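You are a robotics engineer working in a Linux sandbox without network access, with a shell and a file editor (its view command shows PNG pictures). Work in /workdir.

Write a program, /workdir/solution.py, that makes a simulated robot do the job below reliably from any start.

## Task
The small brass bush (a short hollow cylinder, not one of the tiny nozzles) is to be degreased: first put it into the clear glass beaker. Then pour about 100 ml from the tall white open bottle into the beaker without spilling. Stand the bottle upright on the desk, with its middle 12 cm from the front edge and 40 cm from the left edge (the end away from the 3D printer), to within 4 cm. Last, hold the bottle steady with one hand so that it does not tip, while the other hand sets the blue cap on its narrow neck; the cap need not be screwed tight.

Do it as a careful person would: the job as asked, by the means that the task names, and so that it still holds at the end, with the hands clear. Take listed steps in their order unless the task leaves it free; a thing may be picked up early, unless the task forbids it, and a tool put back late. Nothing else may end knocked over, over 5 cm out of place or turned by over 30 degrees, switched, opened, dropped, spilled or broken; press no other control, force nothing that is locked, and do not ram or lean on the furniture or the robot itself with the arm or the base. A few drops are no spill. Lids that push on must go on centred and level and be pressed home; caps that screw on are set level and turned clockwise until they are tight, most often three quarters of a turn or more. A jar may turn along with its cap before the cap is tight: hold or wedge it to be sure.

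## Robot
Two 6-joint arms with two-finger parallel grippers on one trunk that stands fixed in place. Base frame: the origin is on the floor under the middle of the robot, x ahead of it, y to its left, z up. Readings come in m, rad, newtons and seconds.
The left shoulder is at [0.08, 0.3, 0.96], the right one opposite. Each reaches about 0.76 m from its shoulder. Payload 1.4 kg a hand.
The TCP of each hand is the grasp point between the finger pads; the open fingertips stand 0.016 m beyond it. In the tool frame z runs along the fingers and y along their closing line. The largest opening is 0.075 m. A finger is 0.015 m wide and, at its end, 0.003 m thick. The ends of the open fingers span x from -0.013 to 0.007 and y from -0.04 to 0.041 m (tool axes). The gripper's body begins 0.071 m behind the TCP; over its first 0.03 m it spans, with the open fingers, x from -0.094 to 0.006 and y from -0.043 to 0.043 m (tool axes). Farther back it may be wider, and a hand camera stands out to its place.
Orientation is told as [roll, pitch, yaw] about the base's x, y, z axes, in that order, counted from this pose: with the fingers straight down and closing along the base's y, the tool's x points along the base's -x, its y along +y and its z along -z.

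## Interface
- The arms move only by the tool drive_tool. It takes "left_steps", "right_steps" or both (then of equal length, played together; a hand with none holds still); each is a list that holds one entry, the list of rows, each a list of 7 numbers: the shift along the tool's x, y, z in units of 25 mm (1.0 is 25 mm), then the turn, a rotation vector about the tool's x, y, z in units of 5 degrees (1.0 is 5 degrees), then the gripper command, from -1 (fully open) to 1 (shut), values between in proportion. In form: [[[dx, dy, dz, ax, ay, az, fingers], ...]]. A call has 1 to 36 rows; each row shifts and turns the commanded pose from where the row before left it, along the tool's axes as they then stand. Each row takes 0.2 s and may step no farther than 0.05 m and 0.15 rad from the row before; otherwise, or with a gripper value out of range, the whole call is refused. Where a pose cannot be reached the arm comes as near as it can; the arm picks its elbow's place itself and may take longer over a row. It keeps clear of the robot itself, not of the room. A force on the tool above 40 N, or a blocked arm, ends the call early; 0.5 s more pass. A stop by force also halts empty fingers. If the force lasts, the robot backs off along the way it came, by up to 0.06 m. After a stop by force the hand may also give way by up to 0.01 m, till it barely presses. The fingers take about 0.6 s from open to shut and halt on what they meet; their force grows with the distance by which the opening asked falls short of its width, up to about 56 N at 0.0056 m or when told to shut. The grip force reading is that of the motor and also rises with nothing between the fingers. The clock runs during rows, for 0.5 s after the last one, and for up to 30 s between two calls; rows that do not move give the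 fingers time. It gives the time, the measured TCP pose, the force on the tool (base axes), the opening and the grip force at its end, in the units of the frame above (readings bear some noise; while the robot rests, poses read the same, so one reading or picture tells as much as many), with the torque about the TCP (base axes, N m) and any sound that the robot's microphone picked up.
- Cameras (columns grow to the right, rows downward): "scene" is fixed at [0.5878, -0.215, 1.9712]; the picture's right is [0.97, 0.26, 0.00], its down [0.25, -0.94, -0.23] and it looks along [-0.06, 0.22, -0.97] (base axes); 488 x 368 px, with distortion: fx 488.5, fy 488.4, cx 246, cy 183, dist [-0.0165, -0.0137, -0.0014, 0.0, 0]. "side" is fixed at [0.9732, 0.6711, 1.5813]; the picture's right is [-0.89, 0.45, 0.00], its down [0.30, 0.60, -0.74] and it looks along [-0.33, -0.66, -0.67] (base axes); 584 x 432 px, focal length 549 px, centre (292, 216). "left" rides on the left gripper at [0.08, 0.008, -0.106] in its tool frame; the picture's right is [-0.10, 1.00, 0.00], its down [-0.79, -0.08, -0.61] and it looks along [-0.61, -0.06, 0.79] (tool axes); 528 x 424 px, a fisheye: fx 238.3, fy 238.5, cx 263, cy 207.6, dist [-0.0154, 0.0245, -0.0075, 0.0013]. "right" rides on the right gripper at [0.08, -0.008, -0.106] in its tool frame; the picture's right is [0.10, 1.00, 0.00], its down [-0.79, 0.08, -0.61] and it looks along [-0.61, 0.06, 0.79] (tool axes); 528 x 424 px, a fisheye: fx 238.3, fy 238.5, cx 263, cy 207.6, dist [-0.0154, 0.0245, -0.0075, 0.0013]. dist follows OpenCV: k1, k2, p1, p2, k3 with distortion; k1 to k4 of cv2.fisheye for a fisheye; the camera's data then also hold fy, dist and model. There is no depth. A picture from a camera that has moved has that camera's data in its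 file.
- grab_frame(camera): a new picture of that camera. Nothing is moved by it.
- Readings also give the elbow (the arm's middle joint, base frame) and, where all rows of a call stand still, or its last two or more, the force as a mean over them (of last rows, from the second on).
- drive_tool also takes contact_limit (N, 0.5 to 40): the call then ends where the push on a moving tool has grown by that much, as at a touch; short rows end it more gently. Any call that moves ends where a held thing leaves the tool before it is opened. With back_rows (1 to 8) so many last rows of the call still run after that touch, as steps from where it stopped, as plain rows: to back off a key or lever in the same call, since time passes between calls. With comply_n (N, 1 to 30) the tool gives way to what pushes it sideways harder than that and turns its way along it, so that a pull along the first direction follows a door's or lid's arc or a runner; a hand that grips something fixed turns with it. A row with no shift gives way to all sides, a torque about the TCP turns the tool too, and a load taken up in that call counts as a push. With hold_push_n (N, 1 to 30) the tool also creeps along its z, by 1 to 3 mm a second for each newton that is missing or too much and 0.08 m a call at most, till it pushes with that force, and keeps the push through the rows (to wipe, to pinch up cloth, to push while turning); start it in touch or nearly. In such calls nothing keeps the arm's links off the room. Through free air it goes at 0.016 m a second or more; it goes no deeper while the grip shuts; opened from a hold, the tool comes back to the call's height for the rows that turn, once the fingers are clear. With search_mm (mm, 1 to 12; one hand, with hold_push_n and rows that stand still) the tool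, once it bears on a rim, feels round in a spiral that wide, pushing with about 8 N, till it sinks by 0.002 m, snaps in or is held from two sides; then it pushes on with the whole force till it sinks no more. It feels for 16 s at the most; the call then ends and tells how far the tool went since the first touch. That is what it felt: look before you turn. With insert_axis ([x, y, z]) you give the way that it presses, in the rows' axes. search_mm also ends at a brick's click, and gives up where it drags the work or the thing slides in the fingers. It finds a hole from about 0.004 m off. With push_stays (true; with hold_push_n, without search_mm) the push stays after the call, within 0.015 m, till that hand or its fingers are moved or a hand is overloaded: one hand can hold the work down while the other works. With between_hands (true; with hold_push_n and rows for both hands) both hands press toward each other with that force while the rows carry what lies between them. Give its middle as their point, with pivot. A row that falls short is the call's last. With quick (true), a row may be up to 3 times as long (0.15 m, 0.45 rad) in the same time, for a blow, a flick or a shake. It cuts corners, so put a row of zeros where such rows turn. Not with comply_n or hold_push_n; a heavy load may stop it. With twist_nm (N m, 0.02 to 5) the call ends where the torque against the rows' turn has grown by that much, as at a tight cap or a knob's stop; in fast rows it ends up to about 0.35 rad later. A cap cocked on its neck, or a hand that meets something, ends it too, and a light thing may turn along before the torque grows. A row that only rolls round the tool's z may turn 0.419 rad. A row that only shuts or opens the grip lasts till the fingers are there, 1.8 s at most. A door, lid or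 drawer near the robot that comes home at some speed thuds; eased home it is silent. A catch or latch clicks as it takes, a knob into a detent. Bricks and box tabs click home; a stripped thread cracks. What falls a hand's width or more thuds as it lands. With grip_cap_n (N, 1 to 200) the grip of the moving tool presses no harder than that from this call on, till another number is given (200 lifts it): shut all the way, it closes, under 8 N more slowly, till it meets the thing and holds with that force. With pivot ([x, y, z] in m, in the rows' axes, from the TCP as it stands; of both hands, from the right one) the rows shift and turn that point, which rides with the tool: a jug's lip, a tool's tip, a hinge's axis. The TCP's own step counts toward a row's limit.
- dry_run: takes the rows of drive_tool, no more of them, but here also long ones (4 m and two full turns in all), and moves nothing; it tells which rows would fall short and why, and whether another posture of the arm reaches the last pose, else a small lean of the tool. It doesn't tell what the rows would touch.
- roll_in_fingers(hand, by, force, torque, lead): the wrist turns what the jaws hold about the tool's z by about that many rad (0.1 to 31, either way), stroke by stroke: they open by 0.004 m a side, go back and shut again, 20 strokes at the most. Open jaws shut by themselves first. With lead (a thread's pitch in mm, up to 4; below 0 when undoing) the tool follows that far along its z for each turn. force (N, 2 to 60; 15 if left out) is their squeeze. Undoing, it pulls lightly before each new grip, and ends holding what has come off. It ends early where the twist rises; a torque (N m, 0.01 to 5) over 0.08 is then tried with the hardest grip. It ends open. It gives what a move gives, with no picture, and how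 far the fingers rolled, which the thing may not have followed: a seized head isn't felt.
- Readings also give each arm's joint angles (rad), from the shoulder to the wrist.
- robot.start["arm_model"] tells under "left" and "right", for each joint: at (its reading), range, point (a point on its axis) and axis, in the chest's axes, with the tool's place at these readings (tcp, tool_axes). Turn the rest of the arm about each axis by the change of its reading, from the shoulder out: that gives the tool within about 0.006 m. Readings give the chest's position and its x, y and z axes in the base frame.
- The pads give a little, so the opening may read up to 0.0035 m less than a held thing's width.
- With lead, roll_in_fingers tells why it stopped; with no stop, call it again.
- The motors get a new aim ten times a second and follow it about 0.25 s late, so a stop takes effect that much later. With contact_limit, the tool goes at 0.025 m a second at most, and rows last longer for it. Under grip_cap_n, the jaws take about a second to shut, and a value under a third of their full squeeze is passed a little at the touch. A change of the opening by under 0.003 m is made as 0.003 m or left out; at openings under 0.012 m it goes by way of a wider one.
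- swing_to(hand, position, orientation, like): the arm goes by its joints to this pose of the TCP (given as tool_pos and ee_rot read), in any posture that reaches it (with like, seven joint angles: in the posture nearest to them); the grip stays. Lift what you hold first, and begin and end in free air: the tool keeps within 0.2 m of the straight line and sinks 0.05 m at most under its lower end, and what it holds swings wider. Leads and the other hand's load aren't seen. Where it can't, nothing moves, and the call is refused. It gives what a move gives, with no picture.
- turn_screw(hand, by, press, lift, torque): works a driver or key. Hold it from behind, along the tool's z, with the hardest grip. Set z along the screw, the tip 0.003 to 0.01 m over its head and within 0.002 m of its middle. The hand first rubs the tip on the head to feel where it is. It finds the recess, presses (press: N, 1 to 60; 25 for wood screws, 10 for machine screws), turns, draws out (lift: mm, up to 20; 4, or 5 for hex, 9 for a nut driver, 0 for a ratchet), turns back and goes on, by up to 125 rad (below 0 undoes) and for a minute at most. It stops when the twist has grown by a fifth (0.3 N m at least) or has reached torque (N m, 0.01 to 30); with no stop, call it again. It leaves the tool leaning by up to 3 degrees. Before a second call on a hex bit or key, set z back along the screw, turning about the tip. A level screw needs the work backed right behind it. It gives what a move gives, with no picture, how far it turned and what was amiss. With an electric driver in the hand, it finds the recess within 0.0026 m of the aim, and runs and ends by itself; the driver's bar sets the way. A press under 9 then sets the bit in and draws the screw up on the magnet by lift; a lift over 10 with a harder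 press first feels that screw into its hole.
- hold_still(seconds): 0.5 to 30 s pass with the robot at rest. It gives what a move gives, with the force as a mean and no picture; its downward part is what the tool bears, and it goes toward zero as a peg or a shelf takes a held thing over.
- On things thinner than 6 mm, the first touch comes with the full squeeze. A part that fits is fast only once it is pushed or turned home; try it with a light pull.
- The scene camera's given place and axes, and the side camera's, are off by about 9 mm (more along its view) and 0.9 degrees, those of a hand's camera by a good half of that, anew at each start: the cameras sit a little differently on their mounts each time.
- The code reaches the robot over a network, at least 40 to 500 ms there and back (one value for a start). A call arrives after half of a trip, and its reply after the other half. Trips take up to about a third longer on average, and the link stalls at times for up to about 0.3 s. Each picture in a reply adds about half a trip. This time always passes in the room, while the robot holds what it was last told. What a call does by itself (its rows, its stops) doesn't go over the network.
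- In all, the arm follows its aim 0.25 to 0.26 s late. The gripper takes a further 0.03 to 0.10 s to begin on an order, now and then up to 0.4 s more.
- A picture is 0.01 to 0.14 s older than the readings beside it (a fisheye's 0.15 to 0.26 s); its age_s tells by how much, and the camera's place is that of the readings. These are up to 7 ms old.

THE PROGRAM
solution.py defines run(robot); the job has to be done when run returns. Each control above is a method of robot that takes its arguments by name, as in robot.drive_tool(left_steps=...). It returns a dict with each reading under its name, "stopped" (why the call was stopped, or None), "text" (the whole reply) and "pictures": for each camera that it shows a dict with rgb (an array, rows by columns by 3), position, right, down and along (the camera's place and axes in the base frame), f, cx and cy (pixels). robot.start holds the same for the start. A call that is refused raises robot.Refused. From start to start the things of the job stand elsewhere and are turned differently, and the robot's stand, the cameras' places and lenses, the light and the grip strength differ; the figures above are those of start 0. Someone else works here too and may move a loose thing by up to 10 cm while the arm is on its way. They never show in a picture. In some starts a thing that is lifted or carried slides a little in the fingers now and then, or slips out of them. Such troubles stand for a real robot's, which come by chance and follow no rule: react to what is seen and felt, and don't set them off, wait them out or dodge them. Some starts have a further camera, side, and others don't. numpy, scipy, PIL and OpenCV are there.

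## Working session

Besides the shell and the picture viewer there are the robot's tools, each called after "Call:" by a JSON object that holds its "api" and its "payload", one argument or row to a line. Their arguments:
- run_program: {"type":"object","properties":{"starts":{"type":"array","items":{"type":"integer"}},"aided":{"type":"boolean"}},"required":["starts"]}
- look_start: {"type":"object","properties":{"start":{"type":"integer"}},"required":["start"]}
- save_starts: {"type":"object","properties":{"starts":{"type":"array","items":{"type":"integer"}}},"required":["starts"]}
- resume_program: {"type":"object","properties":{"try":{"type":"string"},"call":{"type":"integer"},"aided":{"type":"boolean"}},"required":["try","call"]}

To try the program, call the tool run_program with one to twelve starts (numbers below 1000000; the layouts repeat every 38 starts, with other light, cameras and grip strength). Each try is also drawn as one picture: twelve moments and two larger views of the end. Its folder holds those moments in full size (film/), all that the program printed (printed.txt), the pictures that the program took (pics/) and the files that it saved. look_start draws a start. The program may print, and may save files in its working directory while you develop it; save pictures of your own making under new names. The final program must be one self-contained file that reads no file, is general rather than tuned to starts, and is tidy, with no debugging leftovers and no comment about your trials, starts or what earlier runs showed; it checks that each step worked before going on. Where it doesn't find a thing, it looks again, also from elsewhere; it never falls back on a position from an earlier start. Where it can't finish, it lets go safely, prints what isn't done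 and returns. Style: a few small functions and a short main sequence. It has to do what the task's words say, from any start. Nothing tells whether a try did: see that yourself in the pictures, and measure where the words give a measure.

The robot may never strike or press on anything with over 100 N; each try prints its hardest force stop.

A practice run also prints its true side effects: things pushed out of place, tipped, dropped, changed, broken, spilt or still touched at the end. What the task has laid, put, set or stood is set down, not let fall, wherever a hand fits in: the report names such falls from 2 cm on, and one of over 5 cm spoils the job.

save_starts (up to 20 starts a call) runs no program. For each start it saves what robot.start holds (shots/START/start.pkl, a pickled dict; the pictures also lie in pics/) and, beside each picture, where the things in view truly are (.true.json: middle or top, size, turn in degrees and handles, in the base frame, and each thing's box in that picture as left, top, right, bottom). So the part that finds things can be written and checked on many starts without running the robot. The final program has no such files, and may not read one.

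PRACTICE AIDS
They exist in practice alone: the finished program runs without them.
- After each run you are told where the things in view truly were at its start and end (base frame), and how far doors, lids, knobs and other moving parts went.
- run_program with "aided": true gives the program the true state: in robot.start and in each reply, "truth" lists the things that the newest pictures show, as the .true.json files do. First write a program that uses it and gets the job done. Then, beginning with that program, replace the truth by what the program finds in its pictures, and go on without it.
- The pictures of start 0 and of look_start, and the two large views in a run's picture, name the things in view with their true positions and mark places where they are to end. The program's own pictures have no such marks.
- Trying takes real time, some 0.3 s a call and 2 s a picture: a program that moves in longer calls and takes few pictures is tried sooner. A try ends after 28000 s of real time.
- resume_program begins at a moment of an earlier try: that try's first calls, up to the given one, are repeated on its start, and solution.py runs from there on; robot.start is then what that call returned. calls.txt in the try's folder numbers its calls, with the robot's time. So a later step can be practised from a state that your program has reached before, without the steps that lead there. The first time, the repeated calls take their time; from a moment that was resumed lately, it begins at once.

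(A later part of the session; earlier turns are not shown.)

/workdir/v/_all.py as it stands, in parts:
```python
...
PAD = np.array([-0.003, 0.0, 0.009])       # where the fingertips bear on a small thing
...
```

```bash
cd /workdir
cat dev/t20.py dev/t21.py dev/mock.py | cut -c1-220
```

```text
from lg import *
def data(run):
    log,arms=load(run); cmd={h:skeleton(arms[h].base,arms[h].joints)[1] for h in arms}; out=[]; prev={h:arms[h].joints for h in arms}
    for i,(n,k,r) in enumerate(log):
        if n!='drive_tool': continue
        h='left' if 'left_steps' in k else 'right'; a=arms[h]; a.note(r); rows=np.array(k[h+'_steps'][0]); Q=[solve_joints(a.base,cmd[h])]
        for row in rows: cmd[h]=cmd[h]@shift(row[:3]*.025)@turn(row[3:6]*radians(5)); Q.append(solve_joints(a.base,cmd[h]))
        Q=np.array(Q); meas=skeleton(a.base,a.joints)[1]
        out.append(dict(i=i,h=h,Q=Q,q=a.joints,q0=prev[h],w=a.opening,grip=rows[-1,6],stop=r['stopped'],z=place(meas)[2],tool=place(meas)-a.base)); prev[h]=a.joints
        if r['stopped'] or norm(place(cmd[h]-meas))>.045: cmd[h]=meas
    return out
if __name__=='__main__':
  for run in sys.argv[1:]:
    D=[d for d in data(run) if not d['stop'] and d['z']>.8 and d['q'][2]>radians(40) and not(d['grip']==1 and d['w']>.05)]
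    for h in('left','right'):
        s='%s %s'%(run[9:],h[0])
        for j in range(6):
            R=[]
            for d in D:
                dq=np.diff(d['Q'][:,j]); mv=d['q'][j]-d['q0'][j]
                if d['h']==h and abs(mv)>radians(1) and (dq*np.sign(mv)>-1e-4).all():
                    b,t=skeleton(np.zeros(3),d['q']); lev=np.hypot(*place(t)[:2])-(np.hypot(*b[j-1,:2]) if 1<=j<=3 else 0)
                    R.append((np.degrees(d['Q'][-1,j]-d['q'][j]),np.sign(mv),1,lev-.3))
            R=np.array(R); A=R[:,1:] if 1<=j<=2 else R[:,1:3]; c=np.linalg.lstsq(A,R[:,0],rcond=None)[0]; s+=' | p%.2f s%.2f'%(c[0],c[1])+(' l%.1f'%c[2] if len(c)>2 else '')+' e%.2f'%np.std(A@c-R[:,0])
        print(s)
from t20 import *
PL=np.array([.23,.62,.3,.3,.33,.27])
for run in sys.argv[1:]:
    D=[d for d in data(run) if not d['stop'] and d['q'][2]>radians(40) and d['grip']==1 and d['w']>.05 and d['z']>.85]; s=run[9:]
    for j in range(6):
        R=[np.degrees(d['Q'][-1,j]-d['q'][j])*np.array([1,1])*[1,0]+[0,np.sign(d['q'][j]-d['q0'][j])] for d in D if abs(d['q'][j]-d['q0'][j])>radians(.6) and (np.diff(d['Q'][:,j])*np.sign(d['q'][j]-d['q0'][j])>-1e-4).all
        R=np.array(R); A=np.c_[R[:,1],0*R[:,1]+1]; c=np.linalg.lstsq(A,R[:,0],rcond=None)[0]; s+=' | p%.2f s%.2f e%.2f'%(*c,np.std(A@c-R[:,0]))
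    print(s)
# python3 dev/mock.py LAYOUT [events..] : runs solution.py on a crude offline robot (logic smoke test)
# events: move:THING:k (at the k-th call with the TCP within 15cm)  slip:THING:k (k-th call while held)  slide:THING:k  miss (first press fails)
from off import *
class Mock:
    Refused=type('Refused',(Exception,),{})
    def __init__(s,n,events):
        st=pickle.load(open(f'shots/{n}/start.pkl','rb')); s.st=st; s.t=0; s.ev=[e.split(':') for e in events]; s.rng=np.random.default_rng(n); s.calls=0; s.pics=0
        s.corner=np.array(truth(n)['black desk top']['top'])+[-.3,.38,0]
        s.P={t:shift(tfoot(n,t)) for t in NAMES}; s.ml=0; s.seated=False; s.count={}
        s.A={h:Arm(type('R',(),{'start':st}),h) for h in('left','right')}; s.cmd={h:a.pose for h,a in s.A.items()}; s.held={h:None for h in s.A}
        s.start={**st,**s.readings()}
    def readings(s):
        r=dict(time=s.t,stopped=None,text='')
        for h,a in s.A.items():
            r[h+'_tool_pos']=place(a.pose).tolist(); r[h+'_ee_rot']=Rotation.from_matrix((a.pose@turn(Y,-np.pi))[:3,:3]).as_euler('xyz').tolist(); r[h+'_grip_width']=a.opening; r[h+'_ft_force']=[0,0,0]
        return r
    def fire(s,kind,th):
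        for e in s.ev:
            if e[0]==kind and e[1] in th.name:
                s.count[id(e)]=s.count.get(id(e),0)+1
                if s.count[id(e)]==int(e[2]): print('  EVENT',e,'call',s.calls); return True
    def drop(s,th):
        p=place(s.P[th]); b=place(s.P[BOTTLE]); z=.75
        if th is BUSH and norm((p-place(s.P[BEAKER]))[:2])<.03: z=.754
        if th is CAP and p[2]>.89:
            d=norm((p-b)[:2])
            if d<.0025: p=b; z=.896; s.seated=True
            elif d<.011: z=.905
            else: p=b+unit((p-b)*[1,1,0])*.1
        s.P[th]=shift([p[0],p[1],z])
    def drive_tool(s,left_steps=None,right_steps=None,hold_push_n=None,**k):
        h='left' if left_steps else 'right'; rows=np.array((left_steps or right_steps)[0]); a=s.A[h]; s.calls+=1; stop=None
        assert 1<=len(rows)<=36 and norm(rows[:,:3],axis=1).max()*.025<=.05 and radians(5)*norm(rows[:,3:6],axis=1).max()<=.15 and abs(rows[:,6]).max()<=1, rows
        for r in rows:
            s.cmd[h]=s.cmd[h]@shift(r[:3]*.025)@turn(r[3:6]*radians(5)); a.joints=solve_joints(a.base,s.cmd[h]); s.t+=.2
            if s.held[h]: s.P[s.held[h][0]]=a.pose@s.held[h][1]
            s.flow(.2)
        s.t+=.6; s.flow(.6); ask=(1-rows[-1,6])/2*.075
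        if hold_push_n and s.held[h]:
            d=place(s.P[CAP]-s.P[BOTTLE]); ok=norm(d[:2])<.004 and not s.fire('miss',CAP)
            m=shift(np.array([0,0,.146])-d) if ok else shift([.003,0,.155-d[2]]); s.cmd[h]=m@a.pose; a.joints=solve_joints(a.base,s.cmd[h]); s.P[CAP]=a.pose@s.held[h][1]
        if s.held[h]:
            th=s.held[h][0]
            if s.fire('slide',th): s.held[h]=(th,shift([.003,0,.004])@turn(Y,.08)@s.held[h][1])
            if ask>2*th.radius or s.fire('slip',th): s.held[h]=None; s.drop(th); a.opening=ask; stop=None if ask>.005 else 'slip'
        else:
            was,a.opening=a.opening,ask
            for th in (BUSH,CAP,BOTTLE):
                q=carry(inv(s.P[th])@a.pose,np.array([[0,0,.007]]))[0]
                if ask<2*th.radius<was and norm(q)<.12: print("  grip",th.name,q*1e3)
                if ask<2*th.radius<was and norm(q[:2])<th.radius+.005 and -.002<q[2]<th.height+.007: s.held[h]=(th,inv(a.pose)@s.P[th]); a.opening=2*th.radius-.001
        for th in NAMES:
            if all(not x or x[0] is not th for x in s.held.values()) and norm(place(a.pose-s.P[th]))<.2 and s.fire('move',th):
                for _ in range(200):
                    d=place(turn(Z,s.rng.uniform(0,6.3))@shift(X*s.rng.uniform(.04,.1))); p=place(s.P[th])+d
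                    if all(norm((p-place(q))[:2])>t.radius+th.radius+.02 for t,q in s.P.items() if t is not th) and p[0]>s.corner[0]+.05 and norm(p-place(a.pose))>.1 and min(norm((p-b.base)[:2]) for b in s.A.values())<.6
                if th is BEAKER and s.P[BUSH][2,3]>.753: s.P[BUSH]=shift(d)@s.P[BUSH]
                s.P[th]=shift(p); print('   moved by',d*1e3)
        return {**s.readings(),'stopped':stop}
    def flow(s,dt):
        ang=np.degrees(np.arccos(min(s.P[BOTTLE][2,2],1))); d=max(0,min(220,(ang-81.5)*11.5)-s.ml)*(1-np.exp(-dt/2)); s.ml+=d
        if d>.01 and norm((carry(s.P[BOTTLE],.155*Z[None])[0]-place(s.P[BEAKER]))[:2])>.03: print('SPILL')
    def grab_frame(s,camera):
        a=s.A[camera]; C=a.pose@a.mount; pic=dict(s.st['pictures'][camera],position=place(C),right=C[:3,0],down=C[:3,1],along=C[:3,2]); s.pics+=1
        v=View.__new__(View); v.focal=np.array([pic['f'],pic['fy']]); v.centre=np.array([pic['cx'],pic['cy']]); an=np.linspace(0,1.3,300); v.lens=an,an*np.polyval([*pic['dist'][::-1],1],an**2)
        if not hasattr(a,'rays'): a.rays=v.rays(np.stack(np.meshgrid(np.arange(528.),np.arange(424.)),-1)).astype(np.float32)
        d=a.rays@np.float32(C[:3,:3].T); o=np.float32(place(C)); lo,hi=np.float32([-1,-2,0]),np.float32([s.corner[0]+.7,2,2.6])
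        t=np.where(d>0,hi-o,lo-o)/d; hit=o+d*t.min(-1,keepdims=True); f=np.clip(np.sin(hit*7+.8)*25,-1,1).prod(-1)
        im=(205+20*f)[...,None]*np.float32([1,.98,.9]); p=o+d*((.75-o[2])/np.minimum(d[...,2:],-1e-6))-np.float32(s.corner)
        on=np.clip(np.minimum(np.minimum(p[...,0],.6-p[...,0]),np.minimum(-p[...,1],p[...,1]+.76))/.002+.5,0,1)[...,None]; im=im*(1-on)+on*60
        def paint(pts,col,al=1):
            q=carry(inv(C),pts)
            if (q[:,2]<-.3*norm(q,axis=1)).any(): return
            m=np.zeros((424*3,528*3),np.uint8); cv2.fillConvexPoly(m,cv2.convexHull((v.pixels(q)*3+.5).round().astype(np.int32)),255); m=cv2.resize(cv2.erode(m,np.ones((2,2))),(528,424),interpolation=cv2.INTER_AREA)[...,
            im[:]=im*(1-m)+m*np.float32(col)
        ring=lambda r,z:np.c_[r*np.cos(np.arange(48)*np.pi/24),r*np.sin(np.arange(48)*np.pi/24),np.full(48,z)]
        for th in sorted(NAMES,key=lambda t:(t is CAP and s.P[t][2,3]>.88,-norm(place(s.P[t])-o))):
            for (r0,z0),(r1,z1) in zip(th.profile,th.profile[1:]):
                for za,zb in zip(np.linspace(0,1,5),np.linspace(0,1,5)[1:]) if th is BOTTLE else ((0,1),):
                    paint(carry(s.P[th],np.r_[ring(r0+(r1-r0)*za,z0+(z1-z0)*za-.0003),ring(r0+(r1-r0)*zb,z0+(z1-z0)*zb)]),{BUSH:(170,120,40),CAP:(40,110,160),BOTTLE:(185,188,195),BEAKER:(180,180,180)}[th],.15 if th is BE
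            if th is BEAKER and s.ml>1: paint(carry(s.P[th],np.r_[ring(.0335,.004),ring(.0335,.004+s.ml/3526)]),(170,180,200),.2)
        for part in hand_parts(a.opening):
            for pair in zip(part,part[1:]): paint(carry(a.pose,np.concatenate(pair)),(50,50,52))
        pic['rgb']=np.uint8(np.clip(im+s.rng.normal(0,1.5,im.shape),0,255)); s.t+=.3
        return dict(pictures={camera:pic},truth=[dict(name=n,centre=place(s.P[t]@shift(Z*t.height/2)).tolist(),tilt=0) for t,n in NAMES.items()])
if __name__=='__main__':
    import runpy; n=int(sys.argv[1]); m=Mock(n,sys.argv[2:]); d='runs/mock_start%d'%n; os.makedirs(d,exist_ok=True); os.chdir(d); t0=time.process_time()
    runpy.run_path('/workdir/solution.py')['run'](m)
    print('mock',n,'calls',m.calls,'pics',m.pics,'cpu %.0f'%(time.process_time()-t0),'| bush in',m.P[BUSH][2,3]>.753,'ml %.0f'%m.ml,'goal off %.0f'%(1e3*norm(place(m.P[BOTTLE])-m.corner-GOAL)),'seated',m.seated,'held',[x
```

```bash
cd /workdir && python3 dev/t20.py 017_start{38,47,48,51,63,68,73} 016_start{1,3,9}; echo; python3 dev/t21.py 017_start{38,48,51,63}; python3 dev/cs.py 017_start48:40 | cut -c1-170
```

```text
38 l | p0.29 s0.00 e0.12 | p0.63 s0.06 l-0.4 e0.44 | p0.29 s-0.37 l-2.8 e0.58 | p0.21 s0.21 e0.39 | p0.33 s0.10 e0.16 | p0.30 s-0.02 e0.19
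38 r | p0.25 s0.10 e0.19 | p0.72 s0.09 l-1.1 e0.32 | p0.39 s-0.08 l-1.0 e0.31 | p0.38 s0.07 e0.39 | p0.33 s0.05 e0.17 | p0.21 s0.02 e0.25
47 l | p0.27 s-0.09 e0.49 | p0.74 s0.62 l-2.3 e0.95 | p0.05 s-0.80 l6.6 e1.34 | p0.68 s0.12 e1.03 | p0.41 s-0.15 e0.63 | p0.37 s0.06 e0.56
47 r | p0.18 s0.05 e0.14 | p0.34 s0.14 l1.1 e0.25 | p0.50 s0.01 l-0.2 e0.26 | p0.23 s-0.12 e0.45 | p0.36 s-0.07 e0.13 | p0.29 s-0.04 e0.23
48 l | p0.17 s-0.11 e0.32 | p0.77 s-0.24 l-1.1 e0.47 | p0.25 s0.50 l3.2 e0.72 | p0.22 s-0.10 e0.58 | p0.36 s-0.17 e0.22 | p0.38 s-0.15 e0.38
48 r | p0.25 s-0.13 e0.19 | p0.65 s0.18 l-0.5 e0.26 | p0.41 s-0.08 l-0.2 e0.42 | p0.30 s0.17 e0.80 | p0.42 s-0.10 e0.19 | p0.25 s-0.24 e0.47
51 l | p0.14 s0.03 e0.09 | p0.67 s-0.01 l0.1 e0.37 | p0.37 s-0.16 l-2.3 e0.39 | p0.30 s-0.05 e0.28 | p0.25 s0.07 e0.17 | p0.26 s0.07 e0.19
51 r | p0.27 s0.05 e0.14 | p0.35 s0.32 l0.9 e0.36 | p0.29 s-0.20 l-0.1 e0.25 | p0.32 s-0.27 e0.43 | p0.39 s-0.02 e0.21 | p0.25 s0.19 e0.26
63 l | p0.26 s0.02 e0.14 | p0.81 s0.16 l-1.1 e0.28 | p0.33 s-0.13 l-1.0 e0.33 | p0.38 s0.17 e0.46 | p0.28 s-0.13 e0.24 | p0.13 s-0.06 e0.33
63 r | p0.22 s-0.00 e0.25 | p0.45 s0.27 l0.5 e0.37 | p0.21 s-0.50 l-4.7 e0.69 | p0.24 s0.23 e0.41 | p0.34 s-0.06 e0.16 | p0.46 s0.01 e0.29
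68 l | p0.27 s-0.10 e0.22 | p0.68 s-0.15 l0.0 e0.34 | p0.23 s0.41 l-2.4 e0.60 | p0.31 s-0.33 e0.52 | p0.31 s0.04 e0.16 | p0.27 s-0.05 e0.25
68 r | p0.23 s0.09 e0.13 | p0.22 s0.16 l1.5 e0.19 | p0.47 s0.14 l-1.1 e0.10 | p0.32 s-0.09 e0.16 | p0.34 s-0.03 e0.13 | p0.27 s-0.04 e0.18
73 l | p0.34 s0.02 e0.10 | p0.45 s-0.08 l0.2 e0.16 | p0.25 s0.14 l-0.1 e0.16 | p0.32 s-0.14 e0.18 | p0.51 s0.03 e0.13 | p0.32 s0.06 e0.11
73 r | p0.16 s0.38 e0.46 | p0.66 s0.48 l1.1 e0.46 | p0.44 s0.04 l-1.8 e0.54 | p0.38 s0.08 e0.46 | p0.20 s0.33 e0.36 | p0.29 s0.44 e0.48
1 l | p0.28 s0.11 e0.26 | p-0.34 s-0.04 l5.3 e2.66 | p1.36 s-3.36 l-37.6 e11.26 | p0.69 s2.67 e8.55 | p0.11 s-0.15 e0.81 | p0.21 s0.05 e0.27
1 r | p0.25 s-0.04 e0.10 | p0.53 s0.00 l-1.6 e0.33 | p0.36 s-0.24 l-0.1 e0.21 | p0.35 s0.34 e0.55 | p0.42 s-0.08 e0.18 | p0.30 s-0.24 e0.37
3 l | p0.38 s0.43 e0.94 | p0.35 s-0.65 l4.5 e1.71 | p0.34 s-0.95 l-27.9 e6.78 | p0.45 s1.08 e6.13 | p0.41 s0.31 e0.77 | p0.25 s0.08 e0.40
3 r | p0.29 s-0.17 e0.14 | p0.50 s-0.11 l-0.9 e0.19 | p0.31 s0.09 l1.7 e0.16 | p0.32 s-0.06 e0.35 | p0.40 s-0.11 e0.17 | p0.30 s-0.23 e0.15
9 l | p0.24 s-0.12 e0.30 | p0.58 s-0.44 l1.8 e0.73 | p0.23 s0.24 l-5.1 e0.99 | p0.18 s-0.27 e0.80 | p0.32 s-0.08 e0.32 | p0.25 s-0.18 e0.38
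9 r | p0.16 s0.16 e0.31 | p0.54 s0.38 l-2.8 e0.44 | p0.22 s-0.35 l9.0 e0.55 | p0.29 s0.54 e0.68 | p0.25 s0.08 e0.28 | p0.24 s-0.02 e0.22

38 | p0.19 s0.06 e0.13 | p0.85 s-0.72 e0.29 | p0.29 s-0.84 e0.38 | p0.30 s-1.23 e0.51 | p0.68 s0.20 e0.46 | p0.40 s-0.27 e0.34
48 | p0.24 s-0.06 e0.10 | p0.69 s-0.67 e0.22 | p0.31 s-0.37 e0.41 | p0.20 s-1.40 e0.54 | p0.73 s0.33 e0.40 | p0.46 s-0.48 e0.24
51 | p0.25 s0.02 e0.16 | p0.65 s-0.22 e0.84 | p0.27 s-0.64 e1.04 | p0.73 s-1.01 e0.87 | p0.73 s0.44 e0.63 | p0.40 s-0.17 e0.26
63 | p0.21 s0.00 e0.12 | p0.70 s-0.77 e0.31 | p0.55 s-0.64 e0.31 | p0.45 s-1.58 e0.36 | p0.61 s-0.39 e0.37 | p0.38 s0.22 e0.28
017_start48
  plan_steady 0.52 [74 80]
    hd-86 T(-3 -7 12)t2 #48 hold[-0.1 -1.6 0.3].29 T(-3 -7 14)t2 #49 n(1 -6 12).66 T(-6 -4 4)t3 #50 n(-2 -3 4).61 T(-6 -1 8)t2 #51 n(-2 0 8).63 T(-5 0 0)t2 #52 T(-5 1 0)t
    hd-90 T(-8 -10 16)t4 #59 hold[0.2 -0.4 0.2].28 T(-8 -10 16)t4 #60 n(-4 -10 14).67 T(-4 0 20)t3 #61 n(0 0 18).65 T(-5 -1 10)t3 #62 n(-1 -1 8).64 T(-6 1 2)t3 #63 T(-5 2
  plan_steady 0.5 [74 80]
    hd-90 T(-6 -8 26)t4 #70 hold[-0.7 -0.6 0].3 T(-6 -8 26)t4 #71 n(-3 -8 25).61 T(-3 -2 20)t3 #72 n(1 -1 18).66 T(-7 2 12)t3 #73 n(-2 2 11).68 T(-7 1 2)t3 #74 T(-7 2 2)t
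    hd-80 T(-2 -4 24)t4 #84 hold[-0.4 0.8 0.3].29 T(-2 -4 24)t4 #85 n(2 -3 22).61 T(-5 -1 16)t4 #86 n(-1 -1 15).65 T(-7 1 10)t3 #87 n(-2 1 10).62 T(-7 2 2)t3 #88 T(-6 2 2
    hd-83 T(-7 -6 26)t5 #95 hold[-0.2 -0 -0].31 T(-7 -6 26)t5 #96 n(-2 -6 24).66 T(-3 -3 18)t4 #97 n(1 -2 16).65 T(-6 1 8)t4 #98 n(-2 1 6).65 T(-7 0 4)t4 #99 T(-5 2 2)t3 
  plan_steady 0.51 [74 85]
    hd-83 T(-3 -4 26)t4 #106 hold[0.1 0.4 -0.2].34 T(-3 -4 26)t4 #107 n(1 -3 25).62 T(-2 0 30)t3 #108 n(2 0 29).59 T(-7 -2 2)t5 #109 n(-3 -1 1).6 T(-7 -1 4)t5 #110 T(-4 2
    hd-73 T(-3 -2 28)t4 #120 hold[0.9 -0.6 -0.4].32 T(-3 -2 28)t4 #121 n(2 -3 28).61 T(-4 -1 16)t3 #122 n(0 -3 16).63 T(-5 1 12)t3 #123 n(-1 0 11).66 T(-6 1 4)t3 #124 T(-
    hd-80 T(-6 -5 22)t5 #131 hold[-0.4 0.2 -0.4].32 T(-6 -5 22)t5 #132 n(-3 -5 20).67 T(-5 -3 16)t3 #133 n(0 -3 14).64 T(-6 4 16)t1 #134 n(-1 4 14).62 T(-7 2 2)t2 #135 T(
  plan_steady 0.47 [74 85]
    hd-76 T(-3 -8 20)t5 #142 hold[0.3 0.7 0.1].28 T(-3 -8 22)t5 #143 n(0 -7 20).64 T(-5 -1 18)t3 #144 n(-1 0 16).62 T(-4 1 14)t2 #145 n(1 2 11).63 T(-7 0 4)t3 #146 T(-2 3
    hd-74 T(0 -4 22)t3 #156 hold[-0.2 -0.6 -0.2].27 T(0 -4 22)t3 #157 n(4 -5 22).6 T(-6 -2 16)t2 #158 n(-2 -2 16).65 T(-6 2 8)t3 #159 n(-2 1 7).59 T(-4 3 4)t2 #160 T(-1 5
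    hd-79 T(-2 -6 22)t5 #167 hold[0.4 0.4 -0.3].32 T(-2 -6 22)t5 #168 n(0 -5 22).65 T(-3 -1 24)t2 #169 n(0 -1 24).6 T(-5 -1 8)t2 #170 n(-2 -1 8).61 T(-5 1 8)t2 #171 T(-1 
  plan_steady 0.48 [74 85]
    hd-78 T(-3 -4 28)t3 #178 hold[-0.3 0.3 0.1].32 T(-3 -4 28)t3 #179 n(1 -4 28).61 T(-4 -2 16)t3 #180 n(1 -3 15).62 T(-6 1 10)t3 #181 n(-2 1 9).64 T(-5 2 8)t3 #182 T(-2 
    hd-75 T(-2 -10 10)t5 #192 hold[0.1 0.2 0].31 T(-2 -10 10)t5 #193 n(1 -9 10).66 T(-6 0 16)t2 #194 n(-2 0 16).63 T(-6 2 8)t2 #195 n(-2 2 8).61 T(-7 1 4)t2 #196 T(-3 3 0
    hd-77 T(-5 -9 22)t5 #203 hold[-0.3 0.5 -0].25 T(-5 -9 22)t5 #204 n(-1 -8 22).65 T(-4 -2 16)t3 #205 n(0 0 16).62 T(-6 -1 10)t3 #206 n(-2 0 9).63 T(-7 0 4)t3 #207 T(-5 
  plan_steady 0.46 [74 85]
    hd-78 T(-3 -4 20)t4 #214 hold[0.4 -0.8 -0.5].28 T(-3 -4 20)t4 #215 n(1 -4 18).64 T(-4 -3 14)t4 #216 n(0 -3 14).63 T(-6 0 10)t4 #217 n(-2 1 9).62 T(-6 2 10)t4 #218 T(-
    hd-74 T(2 -6 30)t4 #228 hold[-0.2 0.8 0.1].28 T(2 -6 30)t4 #229 n(4 -4 29).56 T(-3 -3 18)t4 #230 n(0 -3 16).62 T(-5 0 8)t4 #231 n(-2 1 8).61 T(-6 1 6)t4 #232 T(-5 1 0
    hd-79 T(-2 -6 16)t6 #239 hold[0.2 -0.2 -0.2].3 T(-2 -6 16)t6 #240 n(1 -6 15).66 T(-3 -1 20)t3 #241 n(0 -1 19).62 T(-4 -1 12)t3 #242 n(-1 -1 10).63 T(-5 -1 2)t4/1 #243
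```

```bash
cd /workdir && cat dev/cs.py | cut -c1-260; for r in 51 38 63; do python3 dev/cs.py 017_start$r | sed -E 's/ #[0-9]+//g; s/hold\[[^]]*\]\.[0-9]+//' | cut -c1-330; done; python3 dev/cs.py 017_start48 | sed -E 's/ #[0-9]+//g; s/hold\[[^]]*\]\.[0-9]+//; s/n\([^)]*\)\.[0-9]+ ?//g' | cut -c1-250
```

```text
# condensed cap seating log: true cap-neck and estimate, in (forward, left, up) of the camera's view
import sys,re,numpy as np
num=lambda s:np.array([float(x) for x in s.split()])
for run in sys.argv[1:]:
    run,*k=run.split(':'); L=open(f'/workdir/runs/{run}/dbg.txt').read().splitlines(); B=None; out=[]; n=0; print(run)
    f=lambda v:'(%d %d %d)'%tuple(np.round(B@v))
    for l in L:
        if 'plan_steady' in l: print(' ',l.strip())
        if 'forward' in l:
            if out and (not k or n<=int(k[0])): print('   ',' '.join(out))
            w=num(re.search(r'\[(.*)\]',l)[1]); B=np.array([w,[-w[1],w[0],0],[0,0,1]]); out=['hd%d'%np.degrees(np.arctan2(w[1],w[0]))]; n+=1
        if B is None: continue
        if m:=re.search(r'tilt (\d+) cap-neck \[(.*)\] (\d+)',l): out.append('T'+f(num(m[2]))+'t%s'%m[1]+('/%s'%m[3] if m[3]!='0' else ''))
        if m:=re.search(r'pic (\d+)',l): out.append('#'+m[1])
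        if m:=re.search(r'neck \[.*\] (\S+) cap off \[(.*)\]',l): out.append('n'+f(num(m[2]))+m[1][1:])
        if m:=re.search(r'hold \[(.*)\] \[(.*)\] (\S+)',l): out.append('hold[%s]%s'%(m[1],m[3][1:]))
        if 'cap_on' in l or 'MOVE' in l: out.append(l.strip())
    if out: print('   ',' '.join(out))
017_start51
  plan_steady 0.47 [69 75]
    hd-124 T(-2 -1 24)t0  T(-2 -1 24)t0 n(-3 -1 27).77 T(-1 -1 10)t2 n(-3 0 11).75 T(-1 1 6)t1 n(-2 0 7).73 T(-1 -1 -2)t2 T(0 0 -8)t1 T(0 0 -10)t0 n(0 0 -9).69 cap_on_bottle [-1.6 0.1 0.9] 0.85
017_start38
  plan_steady 0.78 [72 90]
    hd-59 T(-1 -4 30)t1  T(-1 -4 30)t1 n(1 -2 31).51 T(-3 -4 22)t1 n(0 -3 21).6 T(-5 -1 4)t1 n(-3 0 3).59 T(-4 -1 0)t1 T(-1 0 -6)t1 T(0 1 -10)t1 n(2 1 -9).53 cap_on_bottle [-0.8 4.4 2.1] 0.91
017_start63
  plan_steady 0.28 [-85 90]
    hd77 T(-4 1 30)t1  T(-3 1 30)t1 n(0 0 29).66 T(-5 0 16)t1 n(-1 0 16).74 T(-5 1 8)t1 n(-1 1 9).67 T(-5 -1 8)t1 T(-4 -2 0)t1 T(-4 -2 0)t1 T(-2 -4 0)t1 T(-1 -3 0)t1 T(2 -3 0)t1 T(4 -4 0)t1 n(8 -4 0).63
    hd79 T(-5 9 20)t3  T(-5 9 20)t3 n(-2 8 19).71 T(-3 -2 20)t1 n(1 -2 19).72 T(-6 -1 10)t1 n(-2 -1 10).68 T(-7 1 4)t1 T(-5 -2 0)t2 T(-5 -3 0)t2 T(-5 -3 0)t2 T(-3 -2 0)t2 T(-2 -2 0)t2 T(0 -3 0)t2 n(3 -3 0).62
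  plan_steady 0.29 [-85 90]
    hd79 T(-1 1 26)t1  T(-1 1 30)t1 n(1 0 29).58 T(-4 0 14)t1 n(-1 -1 14).75 T(-3 1 12)t1 n(0 2 11).69 T(-3 0 6)t1 T(-3 -3 0)t1 T(-3 -3 0)t1 T(-2 -2 0)t1 T(-2 -2 0)t0 T(2 -4 0)t1 T(3 -6 0)t1 n(7 -5 -1).64
    hd73 T(-3 0 26)t1/1  T(-3 0 26)t1/1 n(-1 0 24).56 T(-2 1 14)t2/1 n(-1 2 12).73 T(-4 -2 6)t2/1 n(-1 -1 6).64 T(-5 -1 2)t2/1 T(-3 -3 0)t1/1 T(-3 -3 0)t1/1 T(-3 -3 0)t1/1 T(-2 -4 0)t1 T(-1 -4 0)t1 T(3 -6 0)t1 n(7 -6 0).63
    hd76 T(-5 4 22)t3  T(-5 4 22)t3 n(-2 3 21).71 T(-5 0 16)t1 n(-1 -1 14).75 T(-5 -1 14)t1 n(0 -1 13).76 T(-4 0 2)t1 T(-3 -2 0)t0 T(-3 -2 0)t0 T(-1 -2 0)t0 T(0 -1 -8)t1 T(0 0 -8)t1 n(5 -1 -9).6 cap_on_bottle [3.1 2 0.8] 0.9
017_start48
  plan_steady 0.52 [74 80]
    hd-86 T(-3 -7 12)t2  T(-3 -7 14)t2 T(-6 -4 4)t3 T(-6 -1 8)t2 T(-5 0 0)t2 T(-5 1 0)t1 T(-5 2 0)t2 T(-4 3 0)t2 T(-3 4 0)t2 T(1 5 0)t2 T(1 5 0)t1 
    hd-90 T(-8 -10 16)t4  T(-8 -10 16)t4 T(-4 0 20)t3 T(-5 -1 10)t3 T(-6 1 2)t3 T(-5 2 0)t2 T(-5 2 2)t2 T(-4 2 0)t2 T(-4 2 0)t2 T(2 4 2)t2 T(5 6 0)t2 
  plan_steady 0.5 [74 80]
    hd-90 T(-6 -8 26)t4  T(-6 -8 26)t4 T(-3 -2 20)t3 T(-7 2 12)t3 T(-7 1 2)t3 T(-7 2 2)t3 T(-6 3 2)t3 T(-4 5 0)t3 T(-2 5 0)t3 T(4 5 0)t3 T(7 7 0)t3 
    hd-80 T(-2 -4 24)t4  T(-2 -4 24)t4 T(-5 -1 16)t4 T(-7 1 10)t3 T(-7 2 2)t3 T(-6 2 2)t3 T(-5 3 2)t3 T(-3 4 2)t3 T(2 4 0)t2 T(3 4 0)t2 T(6 5 0)t2 
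    hd-83 T(-7 -6 26)t5  T(-7 -6 26)t5 T(-3 -3 18)t4 T(-6 1 8)t4 T(-7 0 4)t4 T(-5 2 2)t3 T(-5 2 2)t3 T(-2 4 6)t3 T(1 6 4)t3 T(3 6 4)t3 T(5 4 0)t3 
  plan_steady 0.51 [74 85]
    hd-83 T(-3 -4 26)t4  T(-3 -4 26)t4 T(-2 0 30)t3 T(-7 -2 2)t5 T(-7 -1 4)t5 T(-4 2 2)t3 T(-3 3 4)t3 T(-2 4 2)t3 T(1 6 2)t3 T(3 5 2)t3 T(4 6 2)t3 
    hd-73 T(-3 -2 28)t4  T(-3 -2 28)t4 T(-4 -1 16)t3 T(-5 1 12)t3 T(-6 1 4)t3 T(-2 4 0)t2 T(-2 5 0)t2 T(2 7 0)t1 T(2 8 0)t1 T(5 9 0)t1 T(6 10 0)t1 
    hd-80 T(-6 -5 22)t5  T(-6 -5 22)t5 T(-5 -3 16)t3 T(-6 4 16)t1 T(-7 2 2)t2 T(-2 3 0)t1 T(-2 3 0)t1 T(1 3 0)t1 T(2 3 0)t1 T(2 3 0)t2 T(2 3 0)t2 
  plan_steady 0.47 [74 85]
    hd-76 T(-3 -8 20)t5  T(-3 -8 22)t5 T(-5 -1 18)t3 T(-4 1 14)t2 T(-7 0 4)t3 T(-2 3 0)t2 T(-3 3 0)t2 T(-2 5 0)t2 T(0 4 0)t2 T(0 5 0)t3 T(1 5 0)t3 
    hd-74 T(0 -4 22)t3  T(0 -4 22)t3 T(-6 -2 16)t2 T(-6 2 8)t3 T(-4 3 4)t2 T(-1 5 0)t0 T(-1 4 0)t1 T(-1 4 0)t1 T(2 6 0)t1 T(3 6 0)t1 T(4 7 0)t1 
    hd-79 T(-2 -6 22)t5  T(-2 -6 22)t5 T(-3 -1 24)t2 T(-5 -1 8)t2 T(-5 1 8)t2 T(-1 4 0)t2 T(-1 4 0)t2 T(-1 4 0)t2 T(-1 4 0)t2 T(0 4 0)t2 T(-1 4 -2)t2 
  plan_steady 0.48 [74 85]
    hd-78 T(-3 -4 28)t3  T(-3 -4 28)t3 T(-4 -2 16)t3 T(-6 1 10)t3 T(-5 2 8)t3 T(-2 4 0)t2 T(-2 4 0)t2 T(-2 4 2)t2 T(1 3 0)t2 T(1 2 0)t2 T(1 2 0)t2 
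    hd-75 T(-2 -10 10)t5  T(-2 -10 10)t5 T(-6 0 16)t2 T(-6 2 8)t2 T(-7 1 4)t2 T(-3 3 0)t1 T(-3 3 0)t1 T(-1 5 0)t1 T(0 5 0)t1 T(2 6 0)t1 T(5 5 0)t1 
    hd-77 T(-5 -9 22)t5  T(-5 -9 22)t5 T(-4 -2 16)t3 T(-6 -1 10)t3 T(-7 0 4)t3 T(-5 2 0)t2 T(-4 2 0)t2 T(-3 3 2)t2 T(-1 4 0)t2 T(1 4 0)t2 T(2 5 0)t2 
  plan_steady 0.46 [74 85]
    hd-78 T(-3 -4 20)t4  T(-3 -4 20)t4 T(-4 -3 14)t4 T(-6 0 10)t4 T(-6 2 10)t4 T(-3 4 0)t3 T(-3 4 0)t3 T(-2 6 0)t3 T(0 7 0)t3 T(2 8 0)t3 T(4 8 0)t3 
    hd-74 T(2 -6 30)t4  T(2 -6 30)t4 T(-3 -3 18)t4 T(-5 0 8)t4 T(-6 1 6)t4 T(-5 1 0)t3 T(-4 2 0)t3 T(-1 4 0)t3 T(2 6 0)t3 T(4 7 0)t3 T(5 7 0)t3 
    hd-79 T(-2 -6 16)t6  T(-2 -6 16)t6 T(-3 -1 20)t3 T(-4 -1 12)t3 T(-5 -1 2)t4/1 T(-3 2 -2)t2/1 T(-3 2 -2)t2/1 T(-2 1 -4)t3/1 T(-2 2 -4)t3/1 T(0 2 -6)t3/1 T(-1 1 -10)t2/1 cap_on_bottle [7.4 2.5 1.9] 0.94
```

```bash
cd /workdir && for r in 51 38 63 48; do echo $r; grep -B2 -E "^    hold" runs/017_start$r/dbg.txt | grep -E "hold|true" | paste - - | sed -E 's/ +/ /g; s/cap-neck.*[0-9]\t/\t/' | cut -c1-150 | head -12; done
```

```text
51
 true bottle est-true [-2.2 0.9 1.8] tilt 3	 hold [-1.8 -1.9 1.6] [0.4 -2.7 -0.8] 0.32
 true bottle est-true [-1.5 -0.8 3.7] tilt 56	 hold [-0.4 1 -4.3] [-0.7 0.4 1.4] 0.39
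 true bottle est-true [-0.3 0.1 4.9] tilt 1	 hold [0.2 0.3 0.5] [-0 -2.6 0.1] 0.39
 true cap est-true [1 0.7 4.5] tilt 0 	 hold [2.4 -1.9 1] [0.1 -1.2 -0.1] 0.28
38
 true bottle est-true [2.1 -4.4 0.9] tilt 5	 hold [0.4 0.3 -2] [-0.1 -0.9 0.3] 0.48
 true bottle est-true [-2.9 -1.4 3.9] tilt 55	 hold [-0.8 -0.2 0.1] [-0 -1.2 0.1] 0.49
 true bottle est-true [-3.1 -3.3 1.8] tilt 2	 hold [-0.2 0.6 0.2] [0 -0.2 -0.2] 0.46
 true cap est-true [1.3 2.2 3] tilt 1 	 hold [0.3 -1.2 0.3] [-0.5 -0.7 0.6] 0.27
63
 true bottle est-true [2.7 -2 2.1] tilt 5	 hold [-0.9 -0.5 -1.4] [0.1 -1.5 -0.4] 0.47
 true bottle est-true [0.4 0.9 2.4] tilt 55	 hold [-1.5 0 0.7] [0.1 -1.5 -0.3] 0.42
 true bottle est-true [-0.7 0.6 3.3] tilt 3	 hold [0.9 0.1 -0.3] [-0.1 0.5 0.3] 0.45
 true cap est-true [5.2 0.9 0.4] tilt 1 	 hold [0.2 1 0] [0.4 -0.8 -0.4] 0.31
 true cap est-true [6.2 -0.5 1.5] tilt 3 	 hold [0.6 0.2 -0.8] [-0.6 1.8 0.6] 0.34
 true cap est-true [3.2 0.3 1.3] tilt 1 	 hold [0.1 0.2 0.5] [0.4 -1.4 -0.4] 0.27
 true cap est-true [2.5 -0.4 -0.2] tilt 1 	 hold [0 -0.2 -0.5] [1.2 0.4 -1.1] 0.32
 true cap est-true [2.8 -0.4 0.4] tilt 3 	 hold [-0.4 -0.1 0.1] [-0.8 -0.4 0.8] 0.29
48
 true bottle est-true [-0.6 -1.4 0.9] tilt 3	 hold [-0.6 0.1 -0.3] [-0 -1.4 0.1] 0.45
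 true bottle est-true [-1.8 -0.5 4.7] tilt 56	 hold [-0.6 0.1 0.4] [0 -0.9 0] 0.45
 true bottle est-true [-3.1 -1.1 1.5] tilt 2	 hold [0 0.4 0.4] [0 -0 -0.1] 0.42
 true cap est-true [2.4 0.1 2.2] tilt 2 	 hold [-0.1 -1.6 0.3] [0.1 -1.7 -0.1] 0.29
 true cap est-true [0.8 -0.9 1.9] tilt 4 	 hold [0.2 -0.4 0.2] [0.9 -0.1 -1] 0.28
 true cap est-true [1 -0.2 1.1] tilt 4 	 hold [-0.7 -0.6 0] [-0.1 -0.8 0.1] 0.3
 true cap est-true [0.2 -0 1.1] tilt 4 	 hold [-0.4 0.8 0.3] [-1.4 -0.7 1.5] 0.29
 true cap est-true [1.1 -1.7 2.2] tilt 5 	 hold [-0.2 -0 -0] [0.1 -0.3 -0.1] 0.31
 true cap est-true [1.2 -1.5 2] tilt 4 	 hold [0.1 0.4 -0.2] [-0.5 -0.1 0.5] 0.34
 true cap est-true [1.1 -1.3 1.6] tilt 4 	 hold [0.9 -0.6 -0.4] [-0.6 1.8 0.5] 0.32
 true cap est-true [-1 -0.4 1] tilt 5 	 hold [-0.4 0.2 -0.4] [0.1 0.4 -0.1] 0.32
 true cap est-true [-0 -0.1 2.4] tilt 5 	 hold [0.3 0.7 0.1] [-0.6 0.4 0.6] 0.28
```

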